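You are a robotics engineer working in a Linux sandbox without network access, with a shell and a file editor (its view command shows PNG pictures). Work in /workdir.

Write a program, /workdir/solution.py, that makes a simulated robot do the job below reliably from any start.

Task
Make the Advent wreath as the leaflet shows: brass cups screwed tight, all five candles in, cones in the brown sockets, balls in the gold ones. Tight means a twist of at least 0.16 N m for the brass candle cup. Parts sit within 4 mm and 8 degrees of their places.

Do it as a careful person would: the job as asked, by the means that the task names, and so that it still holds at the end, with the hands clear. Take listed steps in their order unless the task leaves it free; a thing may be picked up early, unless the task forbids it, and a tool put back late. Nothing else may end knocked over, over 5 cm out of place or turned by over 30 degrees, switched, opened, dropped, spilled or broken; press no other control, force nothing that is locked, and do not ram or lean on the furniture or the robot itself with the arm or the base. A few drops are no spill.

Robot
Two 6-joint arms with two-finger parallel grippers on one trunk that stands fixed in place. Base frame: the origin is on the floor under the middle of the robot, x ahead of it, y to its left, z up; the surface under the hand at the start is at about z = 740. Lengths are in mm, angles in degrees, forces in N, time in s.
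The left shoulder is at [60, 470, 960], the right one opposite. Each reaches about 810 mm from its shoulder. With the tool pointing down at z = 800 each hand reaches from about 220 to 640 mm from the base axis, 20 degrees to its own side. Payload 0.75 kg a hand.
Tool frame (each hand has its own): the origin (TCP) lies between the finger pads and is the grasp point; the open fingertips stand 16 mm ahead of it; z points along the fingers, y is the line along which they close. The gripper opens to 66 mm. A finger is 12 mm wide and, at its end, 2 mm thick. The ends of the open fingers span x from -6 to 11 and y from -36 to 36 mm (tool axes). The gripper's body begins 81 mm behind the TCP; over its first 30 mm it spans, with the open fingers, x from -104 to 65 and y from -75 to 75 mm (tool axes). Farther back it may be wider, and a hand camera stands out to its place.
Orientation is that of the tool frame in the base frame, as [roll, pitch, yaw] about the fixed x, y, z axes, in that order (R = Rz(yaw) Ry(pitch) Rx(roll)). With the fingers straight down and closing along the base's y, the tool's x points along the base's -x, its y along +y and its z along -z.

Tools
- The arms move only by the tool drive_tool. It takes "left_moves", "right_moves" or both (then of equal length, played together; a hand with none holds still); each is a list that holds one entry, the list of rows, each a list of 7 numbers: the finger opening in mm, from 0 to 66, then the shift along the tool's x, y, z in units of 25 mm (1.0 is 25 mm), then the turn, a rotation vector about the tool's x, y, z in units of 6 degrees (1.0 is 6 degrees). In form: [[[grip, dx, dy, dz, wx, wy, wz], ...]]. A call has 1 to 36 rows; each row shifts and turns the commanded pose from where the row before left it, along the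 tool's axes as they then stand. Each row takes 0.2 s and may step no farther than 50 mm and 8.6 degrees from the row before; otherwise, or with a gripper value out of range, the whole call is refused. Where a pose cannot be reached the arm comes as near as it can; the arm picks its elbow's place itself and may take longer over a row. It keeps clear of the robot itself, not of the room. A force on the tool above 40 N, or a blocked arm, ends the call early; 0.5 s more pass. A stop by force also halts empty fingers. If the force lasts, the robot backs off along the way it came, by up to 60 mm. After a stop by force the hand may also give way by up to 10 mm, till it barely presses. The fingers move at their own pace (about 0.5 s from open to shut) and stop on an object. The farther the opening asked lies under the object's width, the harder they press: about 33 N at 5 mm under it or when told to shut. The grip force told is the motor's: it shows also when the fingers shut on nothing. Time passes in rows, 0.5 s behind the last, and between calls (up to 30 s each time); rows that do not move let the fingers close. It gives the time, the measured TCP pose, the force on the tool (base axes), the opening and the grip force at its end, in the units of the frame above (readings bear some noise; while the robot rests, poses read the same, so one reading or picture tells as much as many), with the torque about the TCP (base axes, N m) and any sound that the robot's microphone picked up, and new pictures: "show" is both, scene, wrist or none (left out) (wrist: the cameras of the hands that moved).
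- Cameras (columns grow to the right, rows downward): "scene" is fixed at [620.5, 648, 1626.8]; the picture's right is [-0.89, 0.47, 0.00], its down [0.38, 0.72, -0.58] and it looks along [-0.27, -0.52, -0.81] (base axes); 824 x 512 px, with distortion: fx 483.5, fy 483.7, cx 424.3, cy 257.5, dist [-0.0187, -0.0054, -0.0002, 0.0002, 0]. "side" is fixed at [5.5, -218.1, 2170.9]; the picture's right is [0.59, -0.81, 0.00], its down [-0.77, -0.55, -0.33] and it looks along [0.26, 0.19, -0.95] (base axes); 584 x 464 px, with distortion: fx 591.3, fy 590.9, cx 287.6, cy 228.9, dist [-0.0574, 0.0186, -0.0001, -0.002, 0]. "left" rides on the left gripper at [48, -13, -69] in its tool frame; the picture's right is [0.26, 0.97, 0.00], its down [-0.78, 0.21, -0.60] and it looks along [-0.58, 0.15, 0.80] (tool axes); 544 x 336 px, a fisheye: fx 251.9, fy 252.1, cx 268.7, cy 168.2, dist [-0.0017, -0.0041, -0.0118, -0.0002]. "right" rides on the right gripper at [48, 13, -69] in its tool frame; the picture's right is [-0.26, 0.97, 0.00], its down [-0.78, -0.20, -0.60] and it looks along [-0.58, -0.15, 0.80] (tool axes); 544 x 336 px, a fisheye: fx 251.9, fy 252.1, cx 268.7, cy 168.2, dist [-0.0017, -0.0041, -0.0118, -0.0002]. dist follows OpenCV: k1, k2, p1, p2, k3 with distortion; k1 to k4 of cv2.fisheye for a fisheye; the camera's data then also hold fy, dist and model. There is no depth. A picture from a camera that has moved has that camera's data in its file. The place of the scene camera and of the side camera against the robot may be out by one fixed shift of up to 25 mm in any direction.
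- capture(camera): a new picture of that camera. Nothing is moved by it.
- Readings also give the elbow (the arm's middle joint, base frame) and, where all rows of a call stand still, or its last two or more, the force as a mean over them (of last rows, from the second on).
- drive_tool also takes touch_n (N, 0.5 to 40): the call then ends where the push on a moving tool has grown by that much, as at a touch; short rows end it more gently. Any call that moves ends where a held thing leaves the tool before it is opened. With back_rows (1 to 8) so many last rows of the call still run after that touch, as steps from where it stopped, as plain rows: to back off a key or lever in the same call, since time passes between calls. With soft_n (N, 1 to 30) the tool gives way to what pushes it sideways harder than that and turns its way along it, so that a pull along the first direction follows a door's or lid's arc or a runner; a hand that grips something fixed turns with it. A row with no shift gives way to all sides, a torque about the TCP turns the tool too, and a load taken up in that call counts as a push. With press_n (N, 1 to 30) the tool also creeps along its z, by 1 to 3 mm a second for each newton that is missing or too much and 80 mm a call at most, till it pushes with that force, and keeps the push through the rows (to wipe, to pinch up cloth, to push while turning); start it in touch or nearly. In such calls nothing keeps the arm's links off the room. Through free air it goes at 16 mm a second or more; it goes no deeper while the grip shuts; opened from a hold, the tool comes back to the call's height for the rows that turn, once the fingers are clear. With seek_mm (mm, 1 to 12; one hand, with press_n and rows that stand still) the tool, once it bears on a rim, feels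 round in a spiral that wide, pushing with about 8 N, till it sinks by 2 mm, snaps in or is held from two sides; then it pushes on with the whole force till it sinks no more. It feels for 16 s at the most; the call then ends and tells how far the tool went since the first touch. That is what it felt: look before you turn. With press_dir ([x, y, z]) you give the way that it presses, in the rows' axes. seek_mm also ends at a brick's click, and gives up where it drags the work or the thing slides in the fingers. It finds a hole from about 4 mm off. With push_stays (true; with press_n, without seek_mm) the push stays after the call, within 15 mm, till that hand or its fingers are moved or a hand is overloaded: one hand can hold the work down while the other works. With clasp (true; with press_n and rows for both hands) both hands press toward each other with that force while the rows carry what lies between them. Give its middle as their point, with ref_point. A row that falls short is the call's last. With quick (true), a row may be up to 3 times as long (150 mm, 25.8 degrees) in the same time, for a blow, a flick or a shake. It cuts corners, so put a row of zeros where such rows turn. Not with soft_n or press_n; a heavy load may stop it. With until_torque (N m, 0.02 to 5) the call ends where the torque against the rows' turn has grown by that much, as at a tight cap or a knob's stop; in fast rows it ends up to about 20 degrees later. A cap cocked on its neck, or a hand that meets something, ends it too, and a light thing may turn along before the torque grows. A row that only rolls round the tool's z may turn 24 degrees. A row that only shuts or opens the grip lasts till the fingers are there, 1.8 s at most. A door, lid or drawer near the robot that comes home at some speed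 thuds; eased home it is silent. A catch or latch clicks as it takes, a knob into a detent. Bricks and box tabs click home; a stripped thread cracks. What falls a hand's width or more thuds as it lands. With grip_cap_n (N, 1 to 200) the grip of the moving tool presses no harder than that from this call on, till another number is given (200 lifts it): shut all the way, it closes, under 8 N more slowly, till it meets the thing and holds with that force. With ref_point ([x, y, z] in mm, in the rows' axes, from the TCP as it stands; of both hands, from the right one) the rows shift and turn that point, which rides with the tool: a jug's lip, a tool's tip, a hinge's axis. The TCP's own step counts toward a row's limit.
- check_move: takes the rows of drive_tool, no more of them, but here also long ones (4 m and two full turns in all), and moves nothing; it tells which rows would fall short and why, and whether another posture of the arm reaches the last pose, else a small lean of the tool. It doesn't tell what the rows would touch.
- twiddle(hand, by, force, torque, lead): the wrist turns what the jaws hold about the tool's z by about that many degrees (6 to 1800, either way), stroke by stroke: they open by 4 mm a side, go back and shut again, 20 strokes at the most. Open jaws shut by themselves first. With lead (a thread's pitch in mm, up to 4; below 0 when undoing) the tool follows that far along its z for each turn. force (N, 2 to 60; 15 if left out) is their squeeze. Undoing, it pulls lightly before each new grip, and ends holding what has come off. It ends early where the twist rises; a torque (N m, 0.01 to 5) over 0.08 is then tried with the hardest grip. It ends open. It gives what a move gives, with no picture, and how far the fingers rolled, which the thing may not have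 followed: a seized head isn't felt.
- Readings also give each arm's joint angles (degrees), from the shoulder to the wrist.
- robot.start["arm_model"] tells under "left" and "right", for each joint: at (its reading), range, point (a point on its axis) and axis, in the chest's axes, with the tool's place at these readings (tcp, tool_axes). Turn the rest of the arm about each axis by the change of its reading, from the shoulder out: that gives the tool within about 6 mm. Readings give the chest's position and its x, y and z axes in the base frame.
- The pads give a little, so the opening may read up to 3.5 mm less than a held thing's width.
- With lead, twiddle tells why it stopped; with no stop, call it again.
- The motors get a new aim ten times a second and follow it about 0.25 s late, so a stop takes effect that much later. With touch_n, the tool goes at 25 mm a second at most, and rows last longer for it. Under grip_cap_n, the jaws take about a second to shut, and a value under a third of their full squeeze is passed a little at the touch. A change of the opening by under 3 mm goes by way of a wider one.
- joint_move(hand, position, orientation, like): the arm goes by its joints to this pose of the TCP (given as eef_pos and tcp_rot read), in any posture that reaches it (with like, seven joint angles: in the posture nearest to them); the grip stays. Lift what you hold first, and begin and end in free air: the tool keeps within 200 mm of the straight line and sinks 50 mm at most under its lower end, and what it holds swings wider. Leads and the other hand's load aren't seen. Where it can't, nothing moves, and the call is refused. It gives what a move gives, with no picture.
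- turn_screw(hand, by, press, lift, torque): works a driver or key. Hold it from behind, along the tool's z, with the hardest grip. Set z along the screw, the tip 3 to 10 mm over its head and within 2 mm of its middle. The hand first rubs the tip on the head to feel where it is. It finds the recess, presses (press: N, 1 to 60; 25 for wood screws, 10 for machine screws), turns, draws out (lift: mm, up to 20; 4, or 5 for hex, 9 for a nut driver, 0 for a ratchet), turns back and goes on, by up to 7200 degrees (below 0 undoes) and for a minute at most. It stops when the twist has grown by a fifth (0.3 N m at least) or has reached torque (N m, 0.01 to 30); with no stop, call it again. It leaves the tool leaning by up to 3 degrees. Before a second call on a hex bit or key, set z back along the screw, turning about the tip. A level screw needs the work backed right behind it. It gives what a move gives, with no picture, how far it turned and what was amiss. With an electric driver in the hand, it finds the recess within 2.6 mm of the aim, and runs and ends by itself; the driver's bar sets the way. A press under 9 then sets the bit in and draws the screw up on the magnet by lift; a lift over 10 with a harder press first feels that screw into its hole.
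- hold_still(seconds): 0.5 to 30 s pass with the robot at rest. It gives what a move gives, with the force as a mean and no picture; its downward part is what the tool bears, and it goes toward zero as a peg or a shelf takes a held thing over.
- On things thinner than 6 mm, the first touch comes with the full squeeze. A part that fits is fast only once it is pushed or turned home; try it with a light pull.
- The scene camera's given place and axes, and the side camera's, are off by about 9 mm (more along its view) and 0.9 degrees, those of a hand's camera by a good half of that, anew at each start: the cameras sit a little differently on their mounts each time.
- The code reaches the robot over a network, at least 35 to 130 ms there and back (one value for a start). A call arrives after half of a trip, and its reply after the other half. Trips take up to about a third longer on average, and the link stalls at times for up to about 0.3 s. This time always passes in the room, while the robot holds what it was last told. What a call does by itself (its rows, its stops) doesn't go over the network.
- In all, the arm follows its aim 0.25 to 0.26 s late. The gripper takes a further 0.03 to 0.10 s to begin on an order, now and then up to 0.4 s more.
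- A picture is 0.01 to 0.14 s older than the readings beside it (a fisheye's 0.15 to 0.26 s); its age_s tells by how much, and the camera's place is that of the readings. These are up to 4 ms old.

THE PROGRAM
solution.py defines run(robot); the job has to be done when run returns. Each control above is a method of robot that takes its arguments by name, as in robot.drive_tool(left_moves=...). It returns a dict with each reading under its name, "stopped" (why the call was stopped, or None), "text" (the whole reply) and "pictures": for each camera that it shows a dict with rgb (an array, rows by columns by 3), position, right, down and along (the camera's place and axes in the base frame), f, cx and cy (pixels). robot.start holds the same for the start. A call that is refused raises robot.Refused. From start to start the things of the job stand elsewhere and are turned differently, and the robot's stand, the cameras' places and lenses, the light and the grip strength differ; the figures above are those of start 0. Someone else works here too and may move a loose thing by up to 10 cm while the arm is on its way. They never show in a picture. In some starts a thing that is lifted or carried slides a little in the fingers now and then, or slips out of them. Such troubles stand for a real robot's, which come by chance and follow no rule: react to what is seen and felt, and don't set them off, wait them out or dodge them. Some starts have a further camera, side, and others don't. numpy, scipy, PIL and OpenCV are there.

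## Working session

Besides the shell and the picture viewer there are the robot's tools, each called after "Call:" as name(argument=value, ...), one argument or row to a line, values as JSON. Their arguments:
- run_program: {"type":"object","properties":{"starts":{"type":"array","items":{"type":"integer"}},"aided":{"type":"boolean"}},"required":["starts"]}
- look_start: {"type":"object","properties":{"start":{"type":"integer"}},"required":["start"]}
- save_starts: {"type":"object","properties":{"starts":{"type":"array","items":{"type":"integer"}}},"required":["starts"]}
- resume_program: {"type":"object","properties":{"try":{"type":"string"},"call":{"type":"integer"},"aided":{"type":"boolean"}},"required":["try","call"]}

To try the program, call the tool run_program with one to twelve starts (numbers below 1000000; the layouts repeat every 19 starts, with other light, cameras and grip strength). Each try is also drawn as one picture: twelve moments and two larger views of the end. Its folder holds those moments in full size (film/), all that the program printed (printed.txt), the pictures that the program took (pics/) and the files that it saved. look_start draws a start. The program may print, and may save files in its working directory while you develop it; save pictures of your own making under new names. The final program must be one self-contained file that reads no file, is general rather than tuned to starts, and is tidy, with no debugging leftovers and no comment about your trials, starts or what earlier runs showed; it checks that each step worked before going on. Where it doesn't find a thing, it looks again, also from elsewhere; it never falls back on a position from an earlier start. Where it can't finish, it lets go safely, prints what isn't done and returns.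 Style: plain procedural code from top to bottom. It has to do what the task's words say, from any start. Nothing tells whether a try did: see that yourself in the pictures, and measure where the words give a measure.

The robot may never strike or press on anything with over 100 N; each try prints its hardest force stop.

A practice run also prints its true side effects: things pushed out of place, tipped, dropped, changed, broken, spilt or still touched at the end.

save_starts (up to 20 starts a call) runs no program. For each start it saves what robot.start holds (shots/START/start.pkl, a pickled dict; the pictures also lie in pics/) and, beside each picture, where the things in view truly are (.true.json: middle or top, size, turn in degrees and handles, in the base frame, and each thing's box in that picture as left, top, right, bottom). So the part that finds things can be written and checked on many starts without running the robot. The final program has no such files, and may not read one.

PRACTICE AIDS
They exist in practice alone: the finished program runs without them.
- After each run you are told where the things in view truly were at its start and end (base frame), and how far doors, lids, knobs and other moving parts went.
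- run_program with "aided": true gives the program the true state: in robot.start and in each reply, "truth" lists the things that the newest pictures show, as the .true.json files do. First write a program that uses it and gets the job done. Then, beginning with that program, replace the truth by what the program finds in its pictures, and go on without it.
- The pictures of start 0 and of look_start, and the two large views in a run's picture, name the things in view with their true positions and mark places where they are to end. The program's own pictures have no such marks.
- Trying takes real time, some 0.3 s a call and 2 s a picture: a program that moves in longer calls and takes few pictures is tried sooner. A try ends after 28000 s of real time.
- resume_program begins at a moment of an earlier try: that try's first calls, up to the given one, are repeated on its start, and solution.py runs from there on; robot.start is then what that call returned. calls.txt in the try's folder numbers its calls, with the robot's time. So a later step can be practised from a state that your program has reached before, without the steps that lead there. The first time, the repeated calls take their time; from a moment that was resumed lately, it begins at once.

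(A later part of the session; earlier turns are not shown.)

```bash
cd /workdir/dev; cat p5_things.py
```

```text
# ---------------------------------------------------------------- the parts

# A part is a dict: kind, p (the middle of its foot), axis (foot to top), place (on the ring, or None), home.
PICKS = ("cone", "ball")
BELONGS = {"cup": (2, 5, 8, 11), "pillar": (CENTRE,), "cone": (0, 3, 6, 9), "ball": (1, 4, 7, 10),
           "candle": (2, 5, 8, 11)}
COLOUR = {"cup": "gold", "pillar": "wax", "cone": "cone", "ball": "gold", "candle": "red"}
SHAPE = {"cup": [(0, 0), (20, 0), (20, 12), (14, 12), (14, 36), (0, 36)],
         "pillar": [(0, 0), (25, 0), (25, 95), (19.5, 100), (0, 100)],
         "cone": [(0, 24), (9, 25), (14.5, 31), (16, 39), (14.5, 49), (11, 57), (6.5, 64), (3, 69), (0, 69)],
         "ball": [(19 * np.sin(a), 48 - 19 * np.cos(a)) for a in np.radians(np.arange(0, 181, 15))],
         "candle": [(0, 0), (10.5, 0), (10.5, 20), (7.2, 142), (5, 150), (0, 150)]}
STEM = tube(2.75, 0, 26)
# Each part as a few balls along its axis: height and radius.
BLOBS = {"cup": [(8, 18), (26, 14)], "pillar": [(25, 24), (55, 24), (85, 22)], "cone": [(38, 15), (55, 11)],
         "ball": [(48, 19)], "candle": [(50, 9), (80, 8), (110, 8), (140, 7)]}
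MIDDLE = {"cup": 20.0, "pillar": 75.0, "cone": 42.0, "ball": 48.0, "candle": 90.0}
# The angles from upright at which a part can rest.
TILTS = {"cup": (0, 104, 180), "pillar": (0, 90), "cone": (0, 70), "ball": (0, 70), "candle": (0, 91)}
# Heights above the table of a part's foot: where it meets its place, and where it ends.
MOUTH = {"cup": 30.5, "pillar": 22.4, "cone": 38.0, "ball": 38.0, "candle": 58.0}
SEAT = {"cup": 22.0, "pillar": 10.0, "cone": 20.0, "ball": 20.0, "candle": 35.0}
THREAD = 3.0
# The wooden holders: length, width and height.
BOXES = {"rack": (224.0, 62.0, 32.0), "block": (256.0, 130.0, 25.0)}
RACK_FLOOR = 6.0
LEAFLET_WIDTH, LEAFLET_LEAN, LEAFLET_HEIGHT = 424.0, np.radians(18), 285.0


def new_part(kind, p, axis=UP, place=None):
    return {"kind": kind, "p": p, "axis": axis, "place": place, "home": False}


def forget(thing):
    WORLD["things"] = [t for t in WORLD["things"] if t is not thing]


def standing(thing):
    return thing["axis"][2] > 0.95


def tilt_of(thing):
    return np.degrees(np.arccos(np.clip(thing["axis"][2], -1, 1)))


def tilted(heading, tilt):
    return rot_z(np.radians(heading)) @ rot_y(np.radians(tilt)) @ UP


def resting(kind, point, heading, tilt):
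    """A part that rests on level ground with its middle over this point."""
    axis = tilted(heading, tilt)
    lift = (SLICES[kind] @ [np.hypot(*axis[:2]), -axis[2]]).max()
    return new_part(kind, point + lift * UP - MIDDLE[kind] * axis * [1, 1, 0], axis)


def axes_along(axis):
    side = unit(np.cross(UP, axis) + [0, 1e-6, 0])
    return np.array([np.cross(side, axis), side, axis]).T


def slices(kind):
    """A part's radius and height at close steps, with its stem or wick."""
    profile = np.array(SHAPE[kind][1:-1][::3 if kind == "ball" else 1], float)
    if kind in PICKS:
        profile = np.vstack([STEM[1], (STEM[1][0], 23), profile, (4, SHAPE[kind][-1][1])])
    elif kind != "cup":
        profile = np.vstack([profile, (2, profile[-1, 1] + 8)])
    steps = [np.linspace(a, b, int((b[1] - a[1]) / 20) + 1, endpoint=False) for a, b in zip(profile, profile[1:])]
    return np.vstack(steps + [profile[-1]])


SLICES = {kind: slices(kind) for kind in SHAPE}


def held_part(hand, tool=None):
    """What the hand holds, as a part in the base frame."""
    held, (p, R) = ARM[hand]["held"], tool or here(hand)
    return new_part(held["kind"], p + R @ held["p"], R @ held["axis"])


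def pieces(thing):
    """A part as convex pieces, each a set of points."""
    rim = radial(np.arange(10) * np.pi / 5)
    hoops = [thing["p"] + (r * rim + z * UP) @ axes_along(thing["axis"]).T for r, z in SLICES[thing["kind"]]]
    return [np.vstack(pair) for pair in zip(hoops, hoops[1:])]


def with_depth(view, ignore=None, hold=True):
    """The picture together with a map of how far one sees before some known part is in the way."""
    things = [t for t in WORLD["things"] if t is not ignore]
    if hold and ARM[view["hand"]]["held"]:
        things.append(held_part(view["hand"], view["tool"]))
    depth = np.full(view["free"].shape, 1e4, np.float32)
    blocks = [(np.linalg.norm(points - view["c"], axis=1).max() + 8, points) for t in things for points in pieces(t)
              if ((points - view["c"]) @ view["R"][:, 2]).min() > 0]
    for distance, points in sorted(blocks, key=lambda block: -block[0]):
        paint(view, depth, points, distance, grow=2)
    return dict(view, depth=depth)


def part_edges(kind, above=-1.0):
    """The edges of a part from some height up, in a frame that lies at its middle."""
    def edges(eye):
        step = np.linalg.norm(eye) / 90
        eye = eye + MIDDLE[kind] * UP
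        P, M = silhouette(SHAPE[kind], eye, step)
        found = [(P, M, COLOUR[kind], 0)]
        if kind == "pillar":
            top = P[:, 2] > 94
            rim, outward = circle(*SHAPE[kind][2], eye, step)
            near = ((eye - rim) * rim)[:, :2].sum(1) > 0
            found = [(P[top], M[top], "wax", 0), (P[~top], M[~top], "any", 0), (rim[near], outward[near], "any", 0)]
        if kind in PICKS:
            P, M = silhouette(STEM, eye, step / 2)
            keep = (P[:, 2] < 21) & ~pierces(SHAPE[kind], eye, P + 3 * UP)
            found.append((P[keep], M[keep], "stem", 1))
        return [(P[P[:, 2] > above] - MIDDLE[kind] * UP, M[P[:, 2] > above], *rest) for P, M, *rest in found]
    return edges


def fit_part(views, thing, prior, off_by, above=-1.0):
    """Fit a part's outline; the result's p and axis are those of a part."""
    kind = thing["kind"]
    middle = thing["p"] + MIDDLE[kind] * thing["axis"]
    scale = max(v["f"] / np.linalg.norm(v["c"] - middle) for v in views)
    spans = np.clip(np.round(off_by * scale * np.array([1.3, 0.8, 0.45, 0.25, 0.15])), 3, 40)
    found = fit(views, part_edges(kind, above), middle, axes_along(thing["axis"]), prior, spans,
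                slack=max(1.0, scale * (1.2 if kind == "cone" else 0.35)))
    found["axis"] = found["R"][:, 2]
    found["p"] = found["p"] - MIDDLE[kind] * found["axis"]
    return found


def fit_resting(views, thing, off_by):
    """Fit a part that rests about where it is thought to be."""
    kind, above = thing["kind"], -1.0
    if thing["place"] is not None:
        prior, above = doubt([off_by, off_by, 2.0], 3.0), MOUTH[kind] - SEAT[kind] - 10 * (kind == "cup")
    elif not standing(thing):
        prior = doubt([off_by, off_by, 3.0], [3.0, 3.0, 10.0])
    else:
        prior, above = doubt([off_by, off_by, 1.0], 0.7), 30.0 if kind == "candle" else -1.0
    return fit_part(views, thing, prior, off_by, above)


def fit_leaning(views, thing, outline):
    """A clearly better fit than this outline, for a part that leans on something; else None."""
    kind, axes = thing["kind"], axes_along(thing["axis"])
    middle = thing["p"] + MIDDLE[kind] * thing["axis"]
    leans = [thing["axis"]] + [axes @ tilted(heading, 22) for heading in range(0, 360, 60)]
    best = max((fit_part(views, new_part(kind, middle - MIDDLE[kind] * axis, axis), doubt(8, 15), 9) for axis in leans),
               key=lambda f: f["share"])
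    return best if best["share"] > max(0.6, outline["share"] + 0.2) else None


# ---------------------------------------------------------------- surveying the table

def colour_at(views, material, groups):
    """A material's mean strength at each group of points; a picture counts where it shows all of them."""
    total, weight = 0.0, 0.15
    for view in views:
        uv = project(view, groups)
        seen = sample(view["free"], uv).min(1) * (300 / np.linalg.norm(groups[:, 0] - view["c"], axis=1)) ** 2
        total, weight = total + seen * sample(view["maps"][material], uv).mean(1), weight + seen
    return total / weight


def votes(views, kind, feet, axis):
    """How much the pictures look as if a part were at each of these spots."""
    total, weight = np.zeros(len(feet)), np.full(len(feet), 0.15)
    for view in views:
        inside, outside = [], []
        for z, r in BLOBS[kind]:
            centre = feet + z * axis
            sight = unit(centre - view["c"])
            side = unit(np.cross(sight, axis))
            rise = np.cross(side, sight)
            inside += [centre + 0.6 * r * d for d in (side, -side, rise, -rise)]
            outside += [centre + (r + 7) * d for d in (side, -side)]
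            if z == BLOBS[kind][-1][0]:
                outside.append(centre + (r + 14) * rise)
            if z == BLOBS[kind][0][0] and kind != "candle":
                outside.append(centre - (r + 14) * rise)
        uv = project(view, np.stack(inside + outside, 1))
        value, n = sample(view["maps"][COLOUR[kind]], uv), len(inside)
        seen = sample(view["free"], uv[:, :n]).min(1) * (300 / np.linalg.norm(feet - view["c"], axis=1)) ** 2
        total += seen * (value[:, :n].mean(1) - value[:, n:].mean(1))
        weight += seen
    return total / weight


def box_distance(name, points):
    """How far points are from a wooden holder: sideways, and above it."""
    p, R = WORLD["boxes"][name]
    local = (points - p) @ R
    return (np.abs(local[:, :2]) - np.array(BOXES[name][:2]) / 2).max(1), local[:, 2] - BOXES[name][2]


def ground_under(points):
    """The height above the table of what a part would rest on at these points."""
    height = 20.0 * (np.abs(np.linalg.norm((points - WORLD["ring"][0])[:, :2], axis=1) - RING_RADIUS) < 32)
    for name in WORLD["boxes"]:
        height[box_distance(name, points)[0] < 0] = BOXES[name][2]
    return height


def nearest_views(views, thing):
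    """The three closest pictures that show a part clear of the fingers."""
    points = [thing["p"] + z * thing["axis"] + r * d for z, r in BLOBS[thing["kind"]] for d in (*np.eye(3), *-np.eye(3))]
    return sorted(views, key=lambda v: np.linalg.norm(v["c"] - thing["p"])
                  + 1e3 * (1 - sample(v["free"], project(v, points)[None]).mean()))[:3]


def turn_to_stem(views, thing, tilt):
    """Swing a lying pick about its middle till its stem is where the pictures show one."""
    middle = thing["p"] + MIDDLE[thing["kind"]] * thing["axis"]
    axes = np.array([tilted(heading, tilt) for heading in range(0, 360, 4)])
    stems = middle + axes[:, None] * (np.arange(4.0, 21, 4) - MIDDLE[thing["kind"]])[:, None]
    thing["axis"] = axes[np.argmax(colour_at(views, "stem", stems))]
    thing["p"] = middle - MIDDLE[thing["kind"]] * thing["axis"]


def candidates(views, kind, tilt, most):
    """The likeliest poses of a kind of part that rests at this tilt, each checked by its outline."""
    X, Y = np.meshgrid(np.arange(PLATFORM_EDGE + 10, 800, 5.0), np.arange(-740.0, 700, 5.0))
    middles = np.stack([X.ravel(), Y.ravel(), np.full(X.size, TABLE)], -1)
    ground = ground_under(middles)
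    if kind == "candle" and tilt == 0:
        ground[ground == BOXES["rack"][2]] = RACK_FLOOR
    model = resting(kind, np.zeros(3), 0, tilt)
    middles[:, 2] += ground + (model["p"] + MIDDLE[kind] * model["axis"])[2]
    middles = middles[leaflet_distance(middles) > 5]
    strength = np.concatenate([colour_at(views, COLOUR[kind], m[:, None]) for m in np.array_split(middles, 3)])
    middles = middles[np.argsort(-strength)[:max(1, min(4000, np.sum(strength > 0.3)))]]
    axes = [tilted(heading, tilt) for heading in range(0, 360, 20 if tilt % 180 else 360)]
    score = np.array([votes(views, kind, middles - MIDDLE[kind] * axis, axis) for axis in axes])
    found = []
    while len(found) < most and score.max() > 0.12:
        i, j = np.unravel_index(np.argmax(score), score.shape)
        score[:, np.linalg.norm(middles - middles[j], axis=1) < 34] = 0
        guesses = [new_part(kind, middles[j] - MIDDLE[kind] * axes[i], axes[i])]
        near = nearest_views(views, guesses[0])
        if tilt % 180 and kind in PICKS:
            guesses[0].update({key: fit_resting(near, guesses[0], 6)[key] for key in ("p", "axis")})
            turn_to_stem(near, guesses[0], tilt)
        elif tilt % 180:
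            length = SHAPE[kind][-1][1]
            guesses.append(new_part(kind, guesses[0]["p"] + length * axes[i], axes[(i + 9) % 18]))
        outline = max((fit_resting(near, guess, 7) for guess in guesses), key=lambda f: f["share"])
        found.append(dict(new_part(kind, outline["p"], outline["axis"] if tilt else UP),
                          share=outline["share"] * (0.8 if tilt else 1)))
    return found


def likelihood(views, thing):
    return thing["share"] * votes(views, thing["kind"], thing["p"][None], thing["axis"])[0]


def explain(views, thing):
    """Add a part to the known ones and wipe it from the pictures' colour maps."""
    WORLD["things"].append(thing)
    for view in views:
        for points in pieces(thing):
            if ((points - view["c"]) @ view["R"][:, 2]).min() > 0:
                paint(view, view["maps"][COLOUR[thing["kind"]]], points, 0, grow=1)


def wipe_ring(views):
    """Wipe the ring's own brass from the pictures' colour maps."""
    rim = radial(np.arange(10) * np.pi / 5)
    for place, radius, top in [(CENTRE, *DISH[2])] + [(k, *SOCKET[2]) for k in BELONGS["ball"]]:
        points = np.vstack([spot(place, z) + radius * rim for z in (top - 15, top)])
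        for view in views:
            if ((points - view["c"]) @ view["R"][:, 2]).min() > 0:
                paint(view, view["maps"]["gold"], points, 0, grow=1)


def list_parts(views):
    """Find all parts anew: first those on the ring, then the loose ones, likeliest first."""
    WORLD["things"] = [t for t in WORLD["things"] if t["place"] is not None]
    seated = []
    for kind, places in BELONGS.items():
        for place in places:
            known = mounted(kind).get(place)
            thing = known or new_part(kind, spot(place, SEAT[kind]), place=place)
            near = [with_depth(view, thing) for view in nearest_views(views, thing)]
            outline = fit_resting(near, thing, 3)
            thing["share"] = outline["share"]
            DEBUG('seated?', kind, place, known is not None, outline, likelihood(views, thing))
            if (kind == "cup" and thing["home"]) or likelihood(views, thing) > (0.08 if known else 0.3):
                leaning = None if thing["home"] else fit_leaning(near, thing, outline)
                seated.append(new_part(kind, leaning["p"], leaning["axis"]) if leaning and tilt_of(leaning) > 10 else thing)
    WORLD["things"] = []
    for thing in seated:
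        explain(views, thing)
    wipe_ring(views)
    missing = {kind: len(places) - sum(t["kind"] == kind for t in seated) for kind, places in BELONGS.items()}
    found = [c for kind, n in missing.items() if n for tilt in TILTS[kind] for c in candidates(views, kind, tilt, n + 4)]
    while found:
        scores = [likelihood(views, c) for c in found]
        thing = found.pop(int(np.argmax(scores)))
        if max(scores) < 0.08:
            break
        if thing["share"] < 0.55:
            leaning = fit_leaning(nearest_views(views, thing), thing, thing)
            thing.update({key: leaning[key] for key in ("p", "axis")} if leaning else {})
        DEBUG('part', thing['kind'], thing['p'], thing['axis'], thing['share'], max(scores))
        explain(views, thing)
        missing[thing["kind"]] -= 1
        found = [c for c in found if missing[c["kind"]]]


def find_boxes(views):
    """Place the candle rack and the pick block by their redder wood."""
    xs, ys = np.arange(100.0, 800, 5), np.arange(-740.0, 700, 5)
    layers = [top_view(view, "timber", xs, ys, TABLE + 28) for view in views]
    timber = sum(colour for colour, _ in layers) / (sum(seen for _, seen in layers) + 0.1)
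    around = np.stack([*np.meshgrid(np.arange(-32, 33) * 5.0, np.arange(-32, 33) * 5.0, indexing="ij")], -1)
    table = np.stack(np.meshgrid(xs, ys, [TABLE], indexing="ij"), -1).reshape(-1, 3)
    for name, (length, width, _) in BOXES.items():
        best = []
        for yaw in np.radians(np.arange(0, 180, 3)):
            gap = (np.abs(around @ rot_z(yaw)[:2, :2]) - [length / 2, width / 2]).max(-1)
            inside, border = gap < 0, (gap > 0) & (gap < 20)
            score = cv2.filter2D(timber, -1, np.float32(inside / inside.sum() - border / border.sum()),
                                 borderType=cv2.BORDER_CONSTANT)
            best.append((score.max(), yaw, int(score.argmax())))
        score, yaw, i = max(best)
        DEBUG('box', name, table[i], np.degrees(yaw), score)
        if score > 0.15:
            WORLD["boxes"][name] = table[i], rot_z(yaw)
            timber[box_distance(name, table)[0].reshape(timber.shape) < 15] = 0


def leaflet_distance(points):
    """How far points are from the leaflet, a tent card whose frame lies amid its front foot."""
    p, R = WORLD["leaflet"]
    x, y, z = np.moveaxis((points - p) @ R, -1, 0)
    depth = LEAFLET_HEIGHT * np.tan(LEAFLET_LEAN)
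    face = (np.abs(x - depth) - depth) * np.cos(LEAFLET_LEAN) + z * np.sin(LEAFLET_LEAN)
    gaps = np.array([np.maximum(face, z - LEAFLET_HEIGHT), np.abs(y) - LEAFLET_WIDTH / 2])
    return np.where(gaps.min(0) > 0, np.hypot(*gaps), gaps.max(0))


def find_leaflet(views):
    """Place the leaflet where white card meets the table along its foot and both its sides."""
    slope, half = np.array([np.sin(LEAFLET_LEAN), 0, np.cos(LEAFLET_LEAN)]), LEAFLET_WIDTH / 2
    across = np.array([0.0, 1.0, 0.0])
    rim = [(y * across, -slope) for y in np.linspace(-190, 190, 12)]
    rim += [(s * half * across + h * slope, s * across) for s in (1, -1) for h in (10, 25, 40, 55, 70)]
    P, out = (np.array(x) for x in zip(*rim))
    X, Y = np.meshgrid(np.arange(480.0, 760, 6), np.arange(-300.0, 240, 10))
    feet = np.stack([X.ravel(), Y.ravel(), np.full(X.size, TABLE)], -1)
    best = []
    for yaw in np.radians(np.arange(-21, 22, 3)):
        score = np.zeros(len(feet))
        for view in views:
            uv = [project(view, feet[:, None] + (P + d * out) @ rot_z(yaw).T) for d in (-6, 8)]
            white = [sample(view["maps"]["card"], u) for u in uv]
            score += ((white[0] - white[1]) * sample(view["free"], uv[0]) * sample(view["free"], uv[1])).sum(1)
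        best.append((score.max(), yaw, int(score.argmax())))
    score, yaw, i = max(best)
    WORLD["leaflet"] = feet[i], rot_z(yaw)
    DEBUG('leaflet', feet[i], np.degrees(yaw), score)


def find_ring(views):
    """Place the ring by these pictures, wherever it is now."""
    views = [with_depth(view) for view in views]
    found = fit(views, ring_edges, *WORLD["ring"], doubt([10, 10, 2], [1, 1, 4]), (12, 8, 5, 3, 3))
    if found["share"] < 0.55:
        found = max(filter(None, map(search_ring, views)), key=lambda f: f["count"], default=None)
    if found is None:
        raise Trouble("the ring was not found")
    if 0 < len(mounted("cup")) < 4:
        turned = [fit(views, ring_edges, found["p"], rot_z(k * np.pi / 2) @ found["R"], doubt(2, 1), (3,)) for k in range(4)]
        DEBUG('quarters', [f['count'] for f in turned], [round(f['share'], 2) for f in turned])
        found = max(turned, key=lambda f: f["share"] + 0.08 * (f is turned[0]))
    DEBUG('find ring', found, np.degrees(to_vector(found['R'])))
    set_ring(found["p"], found["R"])


def survey():
    """Look over the whole table with both hands, from somewhat different places each time."""
    dx, dy, turn = ((0, 0, 0), (-30, 35, 25), (15, -35, -25))[WORLD["surveys"] % 3]
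    WORLD["surveys"] += 1
    views, of_ring = [], []
    for hand in sorted(SIDE, key=parked):
        s = SIDE[hand]
        for x, y, yaw, pitch in ((310, 70, -30, -8), (290, 210, -20, -10), (450, 270, 0, 0), (460, 450, 0, 0),
                                 (290, 460, 0, -15), (270, 380, -60, -15)):
            travel(hand, np.array([x + dx, s * (y + dy), 1000.0]), pointing(s * (yaw + turn), pitch), OPEN)
            views.append(look(hand))
            DEBUG('survey', views[-1])
        of_ring += views[-6:-4]
        park(hand)
    find_ring(of_ring)
    find_leaflet([view for k, view in enumerate(views) if k % 6 < 4])
    find_boxes(views)
    list_parts(views)
    DEBUG('surveyed', views[-1])
```

```bash
cd /workdir/dev; cat p6_plan.py
```

```text
# ---------------------------------------------------------------- keeping clear

PLATFORM_EDGE, PLATFORM_TOP = 181.0, 835.0
WALL_FROM_RING = 620.0
CRUISE = TABLE + 150
# Sections of a finger: tool z, least and greatest tool x, inner and outer face beyond the pad.
FINGER_SECTIONS = [(16, -2, 9, 0, 2), (5, -6, 12, 0.5, 7), (-8, -11, 15, 1, 13), (-22, -17, 19, 2, 19),
                   (-36, -22, 24, 3, 25), (-50, -28, 28, 4, 28), (-65, -26, 22, 4, 26)]
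FINGER_BALLS = np.array([(x, y, z, 1) for z, x0, x1, *faces in FINGER_SECTIONS for y in faces
                         for x in np.linspace(x0, x1, int((x1 - x0) / 14) + 2)], float)
BODY_BALLS = np.array([(x, y, -85, 13) for x in (-16, 10) for y in np.linspace(-65, 65, 9)]
                      + [(x, y, -117, 21) for x in (-100, -72) for y in (-10, 10)]
                      + [(-45, 0, -122, 16), (-8, 0, -118, 30), (0, 0, -160, 42), (0, 0, -200, 40)], float)


def arm_balls(hand, q, width, held=None):
    """Balls (x, y, z, radius) that cover the hand, what it holds and the forearm."""
    p, R, joints, _ = chain(hand, q + ARM[hand]["offset"])
    side = -13 * SIDE[hand]
    finger = FINGER_BALLS + [0, width / 2, 0, 0]
    balls = [finger, finger * [1, -1, 1, 1], BODY_BALLS, [(55, side, -83, 13), (35, side, -90, 12)]]
    if held:
        balls.append([(*(held["p"] + max(z, 0.7 * r) * held["axis"]), r) for r, z in SLICES[held["kind"]]])
    balls = np.concatenate(balls)
    balls[:, :3] = p + balls[:, :3] @ R.T
    forearm = [(*(joints[3] + s * (joints[2] - joints[3])), 42) for s in (0.2, 0.4, 0.6, 0.8, 1.0)]
    return np.vstack([balls, forearm])


def posts(ignore=()):
    """The ring and the parts, as upright cylinders (x, y, radius, top)."""
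    rows = [(*spot(k, 0)[:2], 7.5, TABLE + SOCKET_TOP) for k in range(12) if k % 3 < 2]
    rows += [(*spot(k, 0)[:2], 36, TABLE + 21) for k in range(12)] + [(*spot(CENTRE, 0)[:2], 31, TABLE + 23)]
    for thing in WORLD["things"]:
        if not any(thing is t for t in ignore):
            lean, widest = np.hypot(*thing["axis"][:2]), 0
            for r, z in SLICES[thing["kind"]][::-1]:
                x, y, z = thing["p"] + z * thing["axis"]
                if r > widest or not standing(thing):
                    rows.append((x, y, r, z + r * lean))
                widest = max(widest, r)
    return np.array(rows)


def clearance_gauge(hand, width, ignore=(), held=None, other_too=False):
    """A function of the joint angles: the least gap between this arm and everything else."""
    cylinders, other = posts(ignore), ARM[OTHER[hand]]
    beside = arm_balls(OTHER[hand], other["q"], other["width"])[::2]

    def clearance(q):
        balls = arm_balls(hand, q, width, held)
        P, r = balls[:, :3], balls[:, 3]
        out = cdist(P[:, :2], cylinders[:, :2]) - cylinders[:, 2]
        over = P[:, 2:] - cylinders[:, 3]
        gaps = [np.where((out > 0) & (over > 0), np.sqrt(out ** 2 + over ** 2), np.maximum(out, over)).min(1),
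                np.maximum(P[:, 0] - PLATFORM_EDGE, P[:, 2] - PLATFORM_TOP), P[:, 2] - TABLE + 8,
                P[:, 1] - WORLD["wall"], leaflet_distance(P)]
        gaps += [np.maximum(*box_distance(name, P)) + 3 for name in WORLD["boxes"]]
        if other_too:
            gaps.append((cdist(P, beside[:, :3]) - beside[:, 3]).min(1) - 10)
        return (np.min(gaps, 0) - r).min()
    return clearance


def upward(hand, q, height):
    """Joint angles straight up to a tool height, drawing in where the arm gets too short."""
    p, R = forward(hand, q + ARM[hand]["offset"])
    path = [q]
    for z in np.linspace(p[2], height, int(max(0, height - p[2] + 20) / 25) + 1)[1:]:
        p[2] = z
        for _ in range(12):
            q = joints_for(hand, p, R)
            if q is not None and np.abs(q - path[-1]).max() < 0.5:
                path.append(q)
                break
            p = p - 5 * radial(path[-1][0])
        else:
            break
    return path


def travel(hand, p, R, grip=None):
    """Go up, across and down to a pose, by the lowest way that keeps clear of everything."""
    arm = ARM[hand]
    if arm["adrift"]:
        anchor(hand)
    goal = reachable(hand, p, R)
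    clearance = clearance_gauge(hand, max(arm["width"], grip or 0), held=arm["held"], other_too=True)
    leaving, arriving = min(clearance(arm["q"]), 14) - 4, min(clearance(goal), 14) - 4
    lowest = CRUISE if not arm["held"] and np.linalg.norm((p - arm["p"])[:2]) > 70 else 0
    ways = []
    for height in np.arange(max(p[2], arm["p"][2], lowest), 1160, 25):
        up, down = upward(hand, arm["q"], height), upward(hand, goal, height)[::-1]
        ends = min([clearance(q) - leaving for q in up] + [clearance(q) - arriving for q in down])
        for drawn_in in (0, 1, 2):
            middle = (up[-1] + down[0]) / 2 + drawn_in * np.radians([0, -12, 14, 0, 0, 0])
            across = between(hand, up[-1], middle) + between(hand, middle, down[0]) if drawn_in else \
                between(hand, up[-1], down[0])
            margin = min([ends] + [clearance(q) - 20 for q in [up[-1]] + across])
            ways.append((margin, up[1:] + across + down[1:]))
            if margin >= 0:
                break
        if margin >= 0:
            break
    margin, path = max(ways, key=lambda way: way[0])
    if margin < 0: DEBUG('   tight way', margin, leaving, arriving)
    if margin < -12:
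        raise Trouble("the %s hand has no clear way to %s" % (hand, np.round(p)))
    stopped = follow(hand, path, grip)
    if stopped:
        raise Trouble("the %s hand was stopped: %s" % (hand, stopped))


def parked(hand):
    return bool(np.linalg.norm(ARM[hand]["p"] - parking(hand)[0]) < 30)


def park(hand):
    if not parked(hand):
        travel(hand, *parking(hand))


# ---------------------------------------------------------------- choosing grasps

# Where the pads meet a part (height on its axis, and how far ahead of the tool's origin), and its width there.
GRIP = {"cup": (26.0, 8.0, 28.0), "pillar": (80.0, 2.0, 50.0), "cone": (40.0, 5.0, 31.0), "ball": (48.0, 5.0, 38.0),
        "candle": (90.0, 9.0, 17.0)}
# Angles between tool and part at which the hand's camera sees the part's foot, the best first.
ANGLES = {"cup": (0, 12, 24), "pillar": (0, 10, 20), "cone": (20, 30, 40), "ball": (20, 30, 40), "candle": (10, 0, 20)}
LYING_ANGLES = (40, 50, 60, 70, 80, 90)
# Angles for a part that is only laid down again; below zero the camera is on the side of its top.
SHIFT_ANGLES = (0, 20, 40, 60, 75, 90, 110, 140, -20, -60, -75, -90, -110, -140)
# The tilts at which it may be let go; from a slant a cup falls on to its foot.
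SHIFT_TILTS = {"cup": (0, 35, 104), "pillar": (0, 90), "cone": (70,), "ball": (70,), "candle": (91,)}


def narrow(kind):
    """The least opening that lets the fingers pass round a part."""
    return GRIP[kind][2] + 12


def opening(hand, thing, q):
    """How far to open the fingers round a part in this posture: wider where there is room."""
    gap = clearance_gauge(hand, narrow(thing["kind"]), (thing,))(q)
    return min(OPEN, narrow(thing["kind"]) + np.clip(2 * gap - 10, 0, 10))


def grip_point(thing, R):
    height, ahead, _ = GRIP[thing["kind"]]
    return thing["p"] + height * thing["axis"] - ahead * R[:, 2]


def hover_distance(thing):
    """How far back along the tool the fingertips are clear of a part."""
    height, ahead, width = GRIP[thing["kind"]]
    return (SHAPE[thing["kind"]][-1][1] - height if standing(thing) else width / 2) + 38 - ahead


def hover_point(thing, R):
    return grip_point(thing, R) - hover_distance(thing) * R[:, 2]


def merit(hand, poses, clearance):
    """How well the arm works through these tool poses, the first being the one that needs care; None if it cannot."""
    postures = [joints_for(hand, *pose) for pose in poses]
    if any(q is None or q[4] < np.radians(18) or np.abs(q[[3, 5]]).max() > np.radians(162) for q in postures):
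        return None
    gap = min(clearance(q) for q in postures)
    elbow, wrist, spin = np.degrees(postures[0][[2, 4, 5]])
    stretch = max(0, 44 - elbow, 32 - np.degrees(postures[-1][2]))
    return min(gap, 12) - abs(spin) / 50 - stretch / 3 - max(0, 35 - wrist) / 3 if gap > 2 else None


def best_of(options):
    """The (merit, choice) pair of the highest merit, or None."""
    return max((option for option in options if option[0] is not None), key=lambda option: option[0], default=None)


def grasp_merit(hand, thing, R, clearance):
    p, hover = grip_point(thing, R), hover_point(thing, R)
    return merit(hand, [(point, R) for point in (p, (p + hover) / 2, hover, p + 50 * UP)], clearance)


def attitudes(hand, thing, angle):
    """The tool's attitudes at this angle to a part's axis, with the fingers closing level."""
    x, y, z = thing["axis"]
    if abs(z) > 0.95:
        pitch = angle if z > 0 else angle % 360 - 180
        return [pointing(bearing(hand, thing["p"]) + turn, pitch) for turn in range(-150, 151, 15) if -50 < pitch <= 90]
    tilt, heading = np.degrees([np.arccos(z), np.arctan2(y, x)])
    return [pointing(heading + 90 - 90 * s, angle - s * tilt) for s in (1, -1) if abs(angle - s * tilt) < 50]


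def choose_grasp(hand, thing, angle, ignore=()):
    """The best attitude of the tool at this angle to a part: (merit, attitude), or None."""
    options = attitudes(hand, thing, angle)
    clearance = options and clearance_gauge(hand, narrow(thing["kind"]), (thing, *ignore))
    return best_of((grasp_merit(hand, thing, R, clearance), R) for R in options)


def part_at(kind, place):
    """The part of this kind at a place of the ring, real or imagined."""
    return mounted(kind).get(place) or new_part(kind, spot(place, SEAT[kind]), place=place)


def best_route(things, places):
    """The best way to take one of these parts to one of these places: (hand, part, angle, goal), or None."""
    routes, seatings = [], {}
    for thing in things:
        kind = thing["kind"]
        for hand in SIDE:
            for rank, angle in enumerate(ANGLES[kind] if standing(thing) else LYING_ANGLES * (kind != "cup")):
                grasp = choose_grasp(hand, thing, angle)
                for place in places if grasp else ():
                    key, goal = (hand, angle, place, thing["place"]), part_at(kind, place)
                    if key not in seatings:
                        seatings[key] = choose_grasp(hand, goal, angle, (thing,))
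                    if seatings[key]:
                        merits = grasp[0], seatings[key][0]
                        routes.append((min(merits) + 0.3 * max(merits) - 0.7 * rank, (hand, thing, angle, goal)))
    return (best_of(routes) or (None, None))[1]


def clear_spots(hand, room, ignore=()):
    """A few points of the bare table within a hand's easy reach; those with this much room and near the ring first."""
    X, Y = np.meshgrid(np.arange(240.0, 620, 20), np.arange(-560.0, 561, 20))
    points = np.stack([X.ravel(), Y.ravel(), np.full(X.size, TABLE)], -1)
    points = points[np.abs(np.linalg.norm((points - shoulder(hand))[:, :2], axis=1) - 420) < 140]
    cylinders, from_ring = posts(ignore), np.linalg.norm(points - WORLD["ring"][0], axis=1)
    gaps = np.min([(cdist(points[:, :2], cylinders[:, :2]) - cylinders[:, 2]).min(1), from_ring - RING_RADIUS,
                   points[:, 0] - PLATFORM_EDGE, points[:, 1] - WORLD["wall"], leaflet_distance(points)]
                  + [box_distance(name, points)[0] for name in WORLD["boxes"]], 0)
    spots = []
    for i in np.argsort(0.05 * from_ring - np.minimum(gaps, room)):
        if len(spots) < 4 and gaps[i] > room / 2 and all(np.linalg.norm(points[i] - s) > 70 for s in spots):
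            spots.append(points[i])
    return spots


def rests(hand, kind, tilts, ignore=()):
    """Poses in which a hand might leave a part on the bare table."""
    return [resting(kind, point, heading, tilt) for tilt in tilts
            for point in clear_spots(hand, 60 + 0.25 * SHAPE[kind][-1][1] * (1 + (tilt > 0)), ignore)
            for heading in range(0, 360, 30 if tilt else 360)]


def at_rest(goal):
    """Where a part that is let go in this pose ends."""
    return goal if tilt_of(goal) > 45 else new_part(goal["kind"], np.r_[goal["p"][:2], TABLE])


def best_shift(things, places):
    """A way to lay an awkward part down anew, so that a route opens or it is nearer upright; given like a route."""
    for thing in things:
        kind, ways = thing["kind"], []
        for hand in SIDE:
            grasps = [(angle, grasp[0]) for angle in SHIFT_ANGLES for grasp in [choose_grasp(hand, thing, angle)] if grasp]
            for goal in rests(hand, kind, SHIFT_TILTS[kind], (thing,)) if grasps else ():
                way = best_of((min(worth, landing[0]) - abs(angle - tilt_of(thing) * np.sign(angle)) / 20, angle)
                              for angle, worth in grasps for landing in [choose_grasp(hand, goal, angle, (thing,))] if landing)
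                if way:
                    ways.append((way[0] - tilt_of(goal), (hand, thing, way[1], goal)))
        ways = [way for _, way in sorted(ways, key=lambda way: -way[0])]
        for some in (ways[:12], ways[12:]):
            ends = [at_rest(way[3]) for way in some]
            route = best_route(ends, places)
            if route:
                return next(way for way, end in zip(some, ends) if end is route[1])
        if ways and tilt_of(ways[0][3]) < tilt_of(thing) - 30:
            return ways[0]
    return None
```

```bash
cd /workdir/dev; cat p7_skills.py
```

```text
# ---------------------------------------------------------------- picking up and putting in

# Sideways offsets (mm) for one try after another at a hole that the part does not enter.
SEARCH = [(0, 0), (0, 0), (-1, 0), (1, 0), (0, 1), (0, -1), (0, 0), (-1.5, 1), (-1.5, -1), (1.5, 1), (1.5, -1), (-2.5, 0)]


def locate(hand, thing, off_by):
    """Look at a part from close by and correct its pose."""
    view = look(hand)
    found = fit_resting([with_depth(view, thing)], thing, off_by)
    DEBUG(hand, 'locate', thing['kind'], view, found, thing['p'], found['axis'])
    if found["share"] < 0.45 or found["count"] < 20:
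        raise Trouble("a %s is not where it was thought to be" % thing["kind"])
    thing.update(p=found["p"], axis=found["axis"])


def measure_held(hand, view, fresh=None):
    """See how the part lies in the fingers. Unless it may freshly have swung (by so many degrees),
    only a clear slide changes that; returns whether there was one."""
    held, (p, R) = ARM[hand]["held"], view["tool"]
    if ARM[hand]["width"] < GRIP[held["kind"]][2] / 4:
        ARM[hand]["held"] = None
        raise Trouble("a part slipped out of the %s hand" % hand)
    thing, axes, pick = held_part(hand, view["tool"]), np.kron(np.eye(2), R), held["kind"] in PICKS
    fits, found = [], None
    for slide, swing in ([(fresh / 2, fresh)] if fresh else [(0.1, 0.15), (7.0, 0.15)]) + [(7.0, 10.0)]:
        lean = swing if pick else min(swing, 1.0)
        prior = axes @ doubt([slide, min(slide, 1.0), slide], [lean, swing, lean]) @ axes.T
        fits.append(fit_part([view], thing, prior, max(2.0, 1.3 * slide)))
        stem = fits[-1]["good"][fits[-1]["label"] == 1]
        sure = not pick or swing < 1 or stem.sum() > 0.7 * len(stem) + 2
        if found is None or (sure and fits[-1]["count"] > 1.15 * found["count"] + 5):
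            found = fits[-1]
    before = held["p"]
    if fresh or found is not fits[0]:
        held.update(p=R.T @ (found["p"] - p), axis=R.T @ found["axis"])
    DEBUG(hand, 'held', held['kind'], view, found, [f['count'] for f in fits], 'SLID' * (found is not fits[0]), before, held['p'], held['axis'], ARM[hand]['width'])
    return found is not fits[0]


def reach_to(hand, thing, R):
    """Bring the open fingers round a part, aiming by the hand's camera."""
    travel(hand, hover_point(thing, R), R, opening(hand, thing, reachable(hand, grip_point(thing, R), R)))
    locate(hand, thing, 7)
    if np.linalg.norm(hover_point(thing, R) - ARM[hand]["p"]) > 5:
        move(hand, hover_point(thing, R), R, step=15)
    move(hand, grip_point(thing, R) - 3 * R[:, 2], R, step=15)
    locate(hand, thing, 2.5)
    if np.linalg.norm(grip_point(thing, R) - ARM[hand]["p"]) > 14:
        raise Trouble("the fingers did not get round a %s" % thing["kind"])
    settle(hand, np.zeros(3), grip_point(thing, R), across=1.2, height=2.0)


def pick_up(hand, thing, angle):
    arm, kind = ARM[hand], thing["kind"]
    height, _, width = GRIP[kind]
    park(OTHER[hand])
    DEBUG('pick', hand, kind, thing['p'], thing['axis'], thing['place'], angle)
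    reach_to(hand, thing, choose_grasp(hand, thing, angle)[1])
    p, R = here(hand)
    drive(hand, [arm["q"]], 0, rest=3)
    DEBUG('   gripped', arm['width'], arm['squeeze'])
    if abs(arm["width"] - width) > 6:
        raise Trouble("the fingers did not close well on a %s" % kind)
    axis = unit(R.T @ thing["axis"] * [1, kind in PICKS, 1])
    middle = R.T @ (thing["p"] + height * thing["axis"] - p) * [1, 0, 1]
    arm["held"] = {"kind": kind, "p": middle - height * axis, "axis": axis}
    forget(thing)
    move(hand, p + 45 * UP, R, step=12)
    measure_held(hand, look(hand), fresh=3.0)


def holding(hand, foot, R, axis=UP):
    """The tool pose near this attitude that holds the part along this axis with its foot at this point."""
    held = ARM[hand]["held"]
    for _ in range(2):
        R = from_vector(np.cross(R @ held["axis"], axis)) @ R
    return foot - R @ held["p"], R


def see_ring(view, off_by=4.0):
    """Fit the ring in this picture and take over its pose; returns whether it was seen."""
    found = fit([with_depth(view)], ring_edges, *WORLD["ring"], doubt([off_by, off_by, 1.0], [0.3, 0.3, off_by / 4]),
                (max(5, 3 * off_by), max(4, 2 * off_by), 4, 3))
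    DEBUG(view['hand'], 'ring', view, found, np.degrees(to_vector(found['R'])))
    if found["share"] < 0.5 or found["count"] < 25:
        return False
    set_ring(found["p"], found["R"])
    view["ring"] = found["p"], found["R"]
    return True


def look_for_ring(hand):
    """Find the ring again from high above."""
    centre = WORLD["ring"][0]
    yaw = bearing(hand, centre)
    reach = min(np.linalg.norm((centre - shoulder(hand))[:2]) - 130, 470)
    travel(hand, np.r_[(shoulder(hand) + reach * radial(np.radians(yaw)))[:2], 1020], pointing(yaw, -8))
    find_ring([look(hand)])


def mouth_in(view, kind, place):
    """The middle of a place's mouth, as this posture of the arm sees it."""
    p, R = view["ring"]
    return p + R @ (MOUTH[kind] * UP + (0 if place == CENTRE else PLACES[place]))


def landmarks(hand, place, pose):
    """How much of the ring near a place the hand's camera would see from this tool pose."""
    view, (p, R) = ARM[hand]["view"], pose
    points = np.array([spot(k, 30) for k in range(13)])
    uv = project(view, view["tool"][0] + (points - p) @ R @ view["tool"][1].T)
    return sample(view["free"], uv[None])[0] @ (60 / (60 + np.linalg.norm(points - spot(place, 30), axis=1)))


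def choose_landing(hand, goal):
    """The tool attitude that best brings the held part into the pose of the goal: (merit, attitude), or None."""
    held, options = ARM[hand]["held"], []
    clearance = clearance_gauge(hand, narrow(held["kind"]))
    for R in attitudes(hand, goal, np.degrees(np.arctan2(-held["axis"][0], -held["axis"][2]))):
        p, R = holding(hand, goal["p"], R, goal["axis"])
        back, above = p - hover_distance(goal) * R[:, 2], (p + 50 * UP, R)
        worth = merit(hand, [(p, R), ((p + back) / 2, R), (back, R), above], clearance)
        if worth is not None and goal["place"] is not None:
            worth += 2 * min(2.0, landmarks(hand, goal["place"], above))
        options.append((worth, R))
    return best_of(options)


def find_rest(hand, tilts):
    """Where and how to leave the held part on the bare table, at the first of these tilts that can be had."""
    for goal in rests(hand, ARM[hand]["held"]["kind"], tilts):
        if (choose_landing(hand, goal) or [0])[0] > 4:
            return goal
    raise Trouble("there is no room on the table")


def inspect_held(hand):
    """Measure a held pick over the bare table, where its dark stem shows."""
    goal = find_rest(hand, [0])
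    travel(hand, *holding(hand, goal["p"] + 35 * UP, choose_landing(hand, goal)[1]))
    measure_held(hand, look(hand), fresh=8.0)


def line_up(hand, place):
    """Bring the held part upright just above a place; returns the place's mouth."""
    kind = ARM[hand]["held"]["kind"]
    for _ in range(5):
        landing = choose_landing(hand, part_at(kind, place))
        if landing is None:
            break
        R, above = landing[1], spot(place, MOUTH[kind] + 30)
        aside = holding(hand, above - 25 * unit(R[:, 0] * [1, 1, 0]), R)
        clear = kind == "cup" and merit(hand, [aside], clearance_gauge(hand, 30, held=ARM[hand]["held"]))
        travel(hand, *(aside if clear else holding(hand, above, R)))
        view = look(hand)
        if measure_held(hand, view) and kind in PICKS:
            inspect_held(hand)
        elif see_ring(view):
            mouth = mouth_in(view, kind, place)
            move(hand, *holding(hand, mouth + 20 * UP, R), step=15)
            move(hand, *holding(hand, mouth + 7 * UP, R), step=8)
            view = look(hand)
            measure_held(hand, view)
            return mouth_in(view, kind, place) if see_ring(view, 1.0) else mouth
        else:
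            look_for_ring(hand)
    raise Trouble("the %s could not be lined up with its place" % kind)


def lower(hand, point, depth):
    """Lower the held part in short steps to this point and up to so much deeper, till it bears on something."""
    foot, lead = ARM[hand]["held"]["p"], 6
    reached = point[2] - tip_at(hand, foot)[2]
    while reached < depth + 5 and lead < 12:
        nudge(hand, foot, point - (reached + lead) * UP, step=3)
        before, reached = reached, point[2] - tip_at(hand, foot)[2]
        lead = 6 if reached > before + 1.5 else lead + 3 + 3 * (ARM[hand]["wrench"][2] > 4.5)
        DEBUG('   lower', tip_at(hand, foot) - point, ARM[hand]['wrench'][:3])


def is_in(hand, mouth, depth):
    """Whether the held part, as the camera sees it, has gone to the bottom of the hole at this mouth."""
    pressed, R = here(hand)
    measure_held(hand, look(hand))
    miss = pressed + R @ ARM[hand]["held"]["p"] - mouth
    DEBUG('try', ARM[hand]['held']['kind'], miss)
    return 0.72 * depth < -miss[2] < depth + 5 and np.hypot(miss[0], miss[1]) < 6


def feel_for_stud(hand):
    """Let the tool press the held cup down and feel round for the stud."""
    arm = ARM[hand]
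    drive(hand, [], rest=3, press_n=8, seek_mm=4, press_dir=(-UP @ arm["R"]).tolist())
    arm.update(command=arm["q"].copy(), adrift=True)
    DEBUG('   press', [l for l in WORLD['robot'].last['text'].split('\n') if 'touch' in l])


def let_go(hand, thing):
    """Open the fingers and draw back from a part."""
    arm = ARM[hand]
    arm["held"] = None
    WORLD["things"].append(thing)
    drive(hand, [arm["q"]], rest=1)
    set_grip(hand, opening(hand, thing, arm["q"]))
    p, R = here(hand)
    move(hand, p - hover_distance(thing) * R[:, 2], R, step=15)


def put_in(hand, place):
    """Set the held part into a place, push it home and check that it sits."""
    held = ARM[hand]["held"]
    kind = held["kind"]
    depth = MOUTH[kind] - SEAT[kind] - THREAD * (kind == "cup")
    DEBUG('place', hand, kind, place)
    for k, offset in enumerate(SEARCH):
        mouth = line_up(hand, place)
        aim = mouth + rot_z(ARM[hand]["q"][0]) @ [*offset, 0]
        settle(hand, held["p"], aim + 2 * UP, across=0.8)
        lower(hand, aim, depth)
        if is_in(hand, mouth, depth):
            break
        if kind == "cup":
            feel_for_stud(hand)
            lower(hand, np.r_[tip_at(hand, held["p"])[:2], mouth[2]], depth)
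            if is_in(hand, mouth, depth):
                break
        move(hand, ARM[hand]["p"] + (mouth[2] + 25 - tip_at(hand, held["p"])[2]) * UP, ARM[hand]["R"], step=8)
        if kind in PICKS and k % 2:
            inspect_held(hand)
    else:
        raise Trouble("the %s did not go into its place" % kind)
    thing = new_part(kind, spot(place, MOUTH[kind] - depth), place=place)
    let_go(hand, thing)
    view = look(hand)
    see_ring(view)
    found = fit_resting([with_depth(view, thing)], thing, 2.5)
    off = found["p"] - spot(place, MOUTH[kind] - depth)
    DEBUG('placed', kind, view, found, off, tilt_of(found), TRUTH(thing['p']))
    if found["share"] < 0.35 or np.linalg.norm(off) > 8 or tilt_of(found) > 8:
        raise Trouble("the %s does not sit right" % kind)
    thing["home"] = kind != "cup"


def set_down(hand, goal):
    """Leave the held part on the table in the pose of the goal."""
    landing = choose_landing(hand, goal) or choose_landing(hand, goal := find_rest(hand, TILTS[goal["kind"]]))
    DEBUG('set down', goal['p'], goal['axis'])
    travel(hand, *holding(hand, goal["p"] + 35 * UP, landing[1], goal["axis"]))
    measure_held(hand, look(hand), fresh=3.0)
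    move(hand, *holding(hand, goal["p"] + 8 * UP, landing[1], goal["axis"]), step=8)
    lower(hand, goal["p"], 0)
    let_go(hand, at_rest(goal))


def free_hand(hand):
    """After trouble: set down what the hand holds, or else open the fingers and rise."""
    arm = ARM[hand]
    if not parked(hand):
        drive(hand, [arm["q"]], None if arm["held"] else max(arm["grip"], arm["width"] + 14), rest=1)
        follow(hand, upward(hand, arm["q"], arm["p"][2] + 70)[1:])
    anchor(hand)
    if arm["held"]:
        set_down(hand, find_rest(hand, TILTS[arm["held"]["kind"]]))


# ---------------------------------------------------------------- screwing the cups tight

SCREWER = "right"
# The twist to reach (N m), with room above the 0.16 asked, and the least that counts.
TWIST_AIM, TWIST_LEAST = 0.23, 0.18
ROLLS = np.arange(-160, 161, 10)


def free_sweep(point, ignore=None):
    """The longest range (degrees) through which the wrist can roll above a stud at this point."""
    R = pointing(bearing(SCREWER, point))
    q, above = (joints_for(SCREWER, np.r_[point[:2], TABLE + z], R) for z in (56, 110))
    if q is None or above is None or q[2] < np.radians(36):
        return 0, 0
    clearance = clearance_gauge(SCREWER, 42, (ignore,))
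    blocked = [-1] + [k for k, a in enumerate(ROLLS) if clearance(np.r_[q[:5], np.radians(a)]) < 8] + [len(ROLLS)]
    first, last = max(zip(blocked, blocked[1:]), key=lambda pair: pair[1] - pair[0])
    return (ROLLS[first + 1], ROLLS[last - 1]) if last - first > 2 else (0, 0)


def turn_ring(degrees, centre):
    """Lift the ring a little by its dish, turn it anticlockwise by 60 degrees at most and set it down at centre."""
    hand, arm = SCREWER, ARM[SCREWER]
    park(OTHER[hand])
    half = rot_z(np.radians(np.clip(degrees, -60, 60) / 2))
    clearance = clearance_gauge(hand, OPEN)
    for pitch in range(0, 21, 4):
        middle = pointing(bearing(hand, spot(CENTRE, 0)), pitch)
        R, end = half.T @ middle, half @ middle
        if (merit(hand, [(spot(CENTRE, 70), A) for A in (R, end)], clearance) or 0) > 9:
            break
    travel(hand, spot(CENTRE, 60), R, OPEN)
    if not see_ring(look(hand)):
        raise Trouble("the ring is not where it was")
    move(hand, spot(CENTRE, 28) - 16 * R[:, 2], R, step=10)
    see_ring(look(hand), 1.0)
    for height in (26, 19, 12):
        settle(hand, 16 * UP, spot(CENTRE, height), across=0.8)
    drive(hand, [arm["q"]], 0, rest=3)
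    DEBUG('dish', pitch, arm['width'], arm['squeeze'], tip_at(hand, 16 * UP) - spot(CENTRE, 12))
    if abs(arm["width"] - 2 * DISH[1][0]) > 5:
        raise Trouble("the fingers did not close well on the dish")
    tip, shift = tip_at(hand, 16 * UP), centre - WORLD["ring"][0]
    move(hand, arm["p"] + 9 * UP, arm["R"], step=4)
    DEBUG('lifted', arm['width'], arm['wrench'], tip_at(hand, 16 * UP) - tip)
    move(hand, tip + shift + 9 * UP - 16 * end[:, 2], end)
    DEBUG('turned', degrees, arm['width'], arm['wrench'], tip_at(hand, 16 * UP) - tip, shift)
    nudge(hand, 16 * UP, tip + shift, step=3)
    drive(hand, [arm["q"]], OPEN, rest=3)
    move(hand, arm["p"] + 45 * UP, arm["R"], step=12)
    set_ring(centre, half @ half @ WORLD["ring"][1])
    if not see_ring(look(hand), 10):
        set_ring(WORLD["ring"][0], half.T @ WORLD["ring"][1])
        look_for_ring(hand)


def workable(studs, degrees):
    """Those of these studs that the wrist could work on from straight above, were the ring turned so far."""
    p, R = WORLD["ring"]
    set_ring(p + 8 * radial(np.radians(bearing(SCREWER, p))) * bool(degrees), rot_z(np.radians(degrees)) @ R)
    sweeps = {k: np.ptp(free_sweep(spot(k, 0), mounted("cup").get(k))) for k in studs}
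    set_ring(p, R)
    return [k for k in studs if sweeps[k] >= (220 if degrees else 160)]


def ring_turn():
    return np.degrees(to_vector(WORLD["ring"][1] @ WORLD["ring at first"].T)[2])


def turn_ring_to(degrees):
    """Turn the ring in strokes till it stands at this angle from how it stood at first."""
    centre = WORLD["ring"][0]
    for _ in range(8):
        left = (degrees - ring_turn() + 180) % 360 - 180
        DEBUG('ring turn', ring_turn(), left, TRUTH(centre))
        if abs(left) < 8:
            return
        if np.linalg.norm(WORLD["ring"][0] - centre) > 25:
            centre = WORLD["ring"][0]
        turn_ring(left / np.ceil(abs(left) / 61), centre)
    raise Trouble("the ring does not turn")


def bring_round(studs):
    """One of these studs that can be worked on; the ring is turned if there is none."""
    if not workable(studs, 0):
        turn_ring_to(ring_turn() + max(range(-180, 181, 15), key=lambda a: (len(workable(studs, a)), -abs(a))))
    if not workable(studs, 0):
        raise Trouble("no stud is within reach")
    return workable(studs, 0)[0]


def tighten(hand, idle):
    """Turn on in small steps while pressing down; returns the twist reached beyond the wrist's own friction."""
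    arm, twists = ARM[hand], []
    nudge(hand, np.zeros(3), arm["p"] - 2.5 * UP)
    while len(twists) < 8 and (len(twists) < 3 or np.mean(twists[-3:]) < TWIST_AIM):
        roll(hand, 2.5, 3)
        twists.append(arm["wrench"][5] - idle)
    DEBUG('   twists', np.array(twists), idle, arm['wrench'])
    return np.mean(twists[-3:])


def screw_tight(cup):
    """Turn a cup home in strokes of the wrist and measure its twist."""
    hand, arm = SCREWER, ARM[SCREWER]
    low, high = free_sweep(cup["p"], cup)
    R = pointing(bearing(hand, cup["p"]))
    now = np.degrees(arm["q"][5]) if np.linalg.norm(arm["p"] - cup["p"]) < 150 else 0
    reach_to(hand, cup, R @ rot_z(np.radians(np.clip(now, low, high))))
    turned, idle = 0, 0.1
    while turned < 2000:
        set_grip(hand, 40)
        roll(hand, low - np.degrees(arm["q"][5]), 23)
        set_grip(hand, 0)
        if abs(arm["width"] - GRIP["cup"][2]) > 4:
            raise Trouble("the fingers did not close well on a cup")
        stopped = roll(hand, high - low - 15, 12 if turned < 500 else 9, until_torque=0.12)
        turned += max(60, np.degrees(arm["q"][5]) - low)
        DEBUG('stroke', turned, arm['p'] - cup['p'], arm['wrench'], arm['width'], stopped and stopped[:60])
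        if not stopped:
            idle = np.clip(arm["wrench"][5], 0.07, 0.12)
        elif tighten(hand, idle) >= TWIST_LEAST:
            forget(cup)
            let_go(hand, cup)
            view = look(hand)
            see_ring(view, 8)
            DEBUG('tight', TRUTH(cup['p']))
            cup["home"] = True
            return
    raise Trouble("a cup does not get tight")
```

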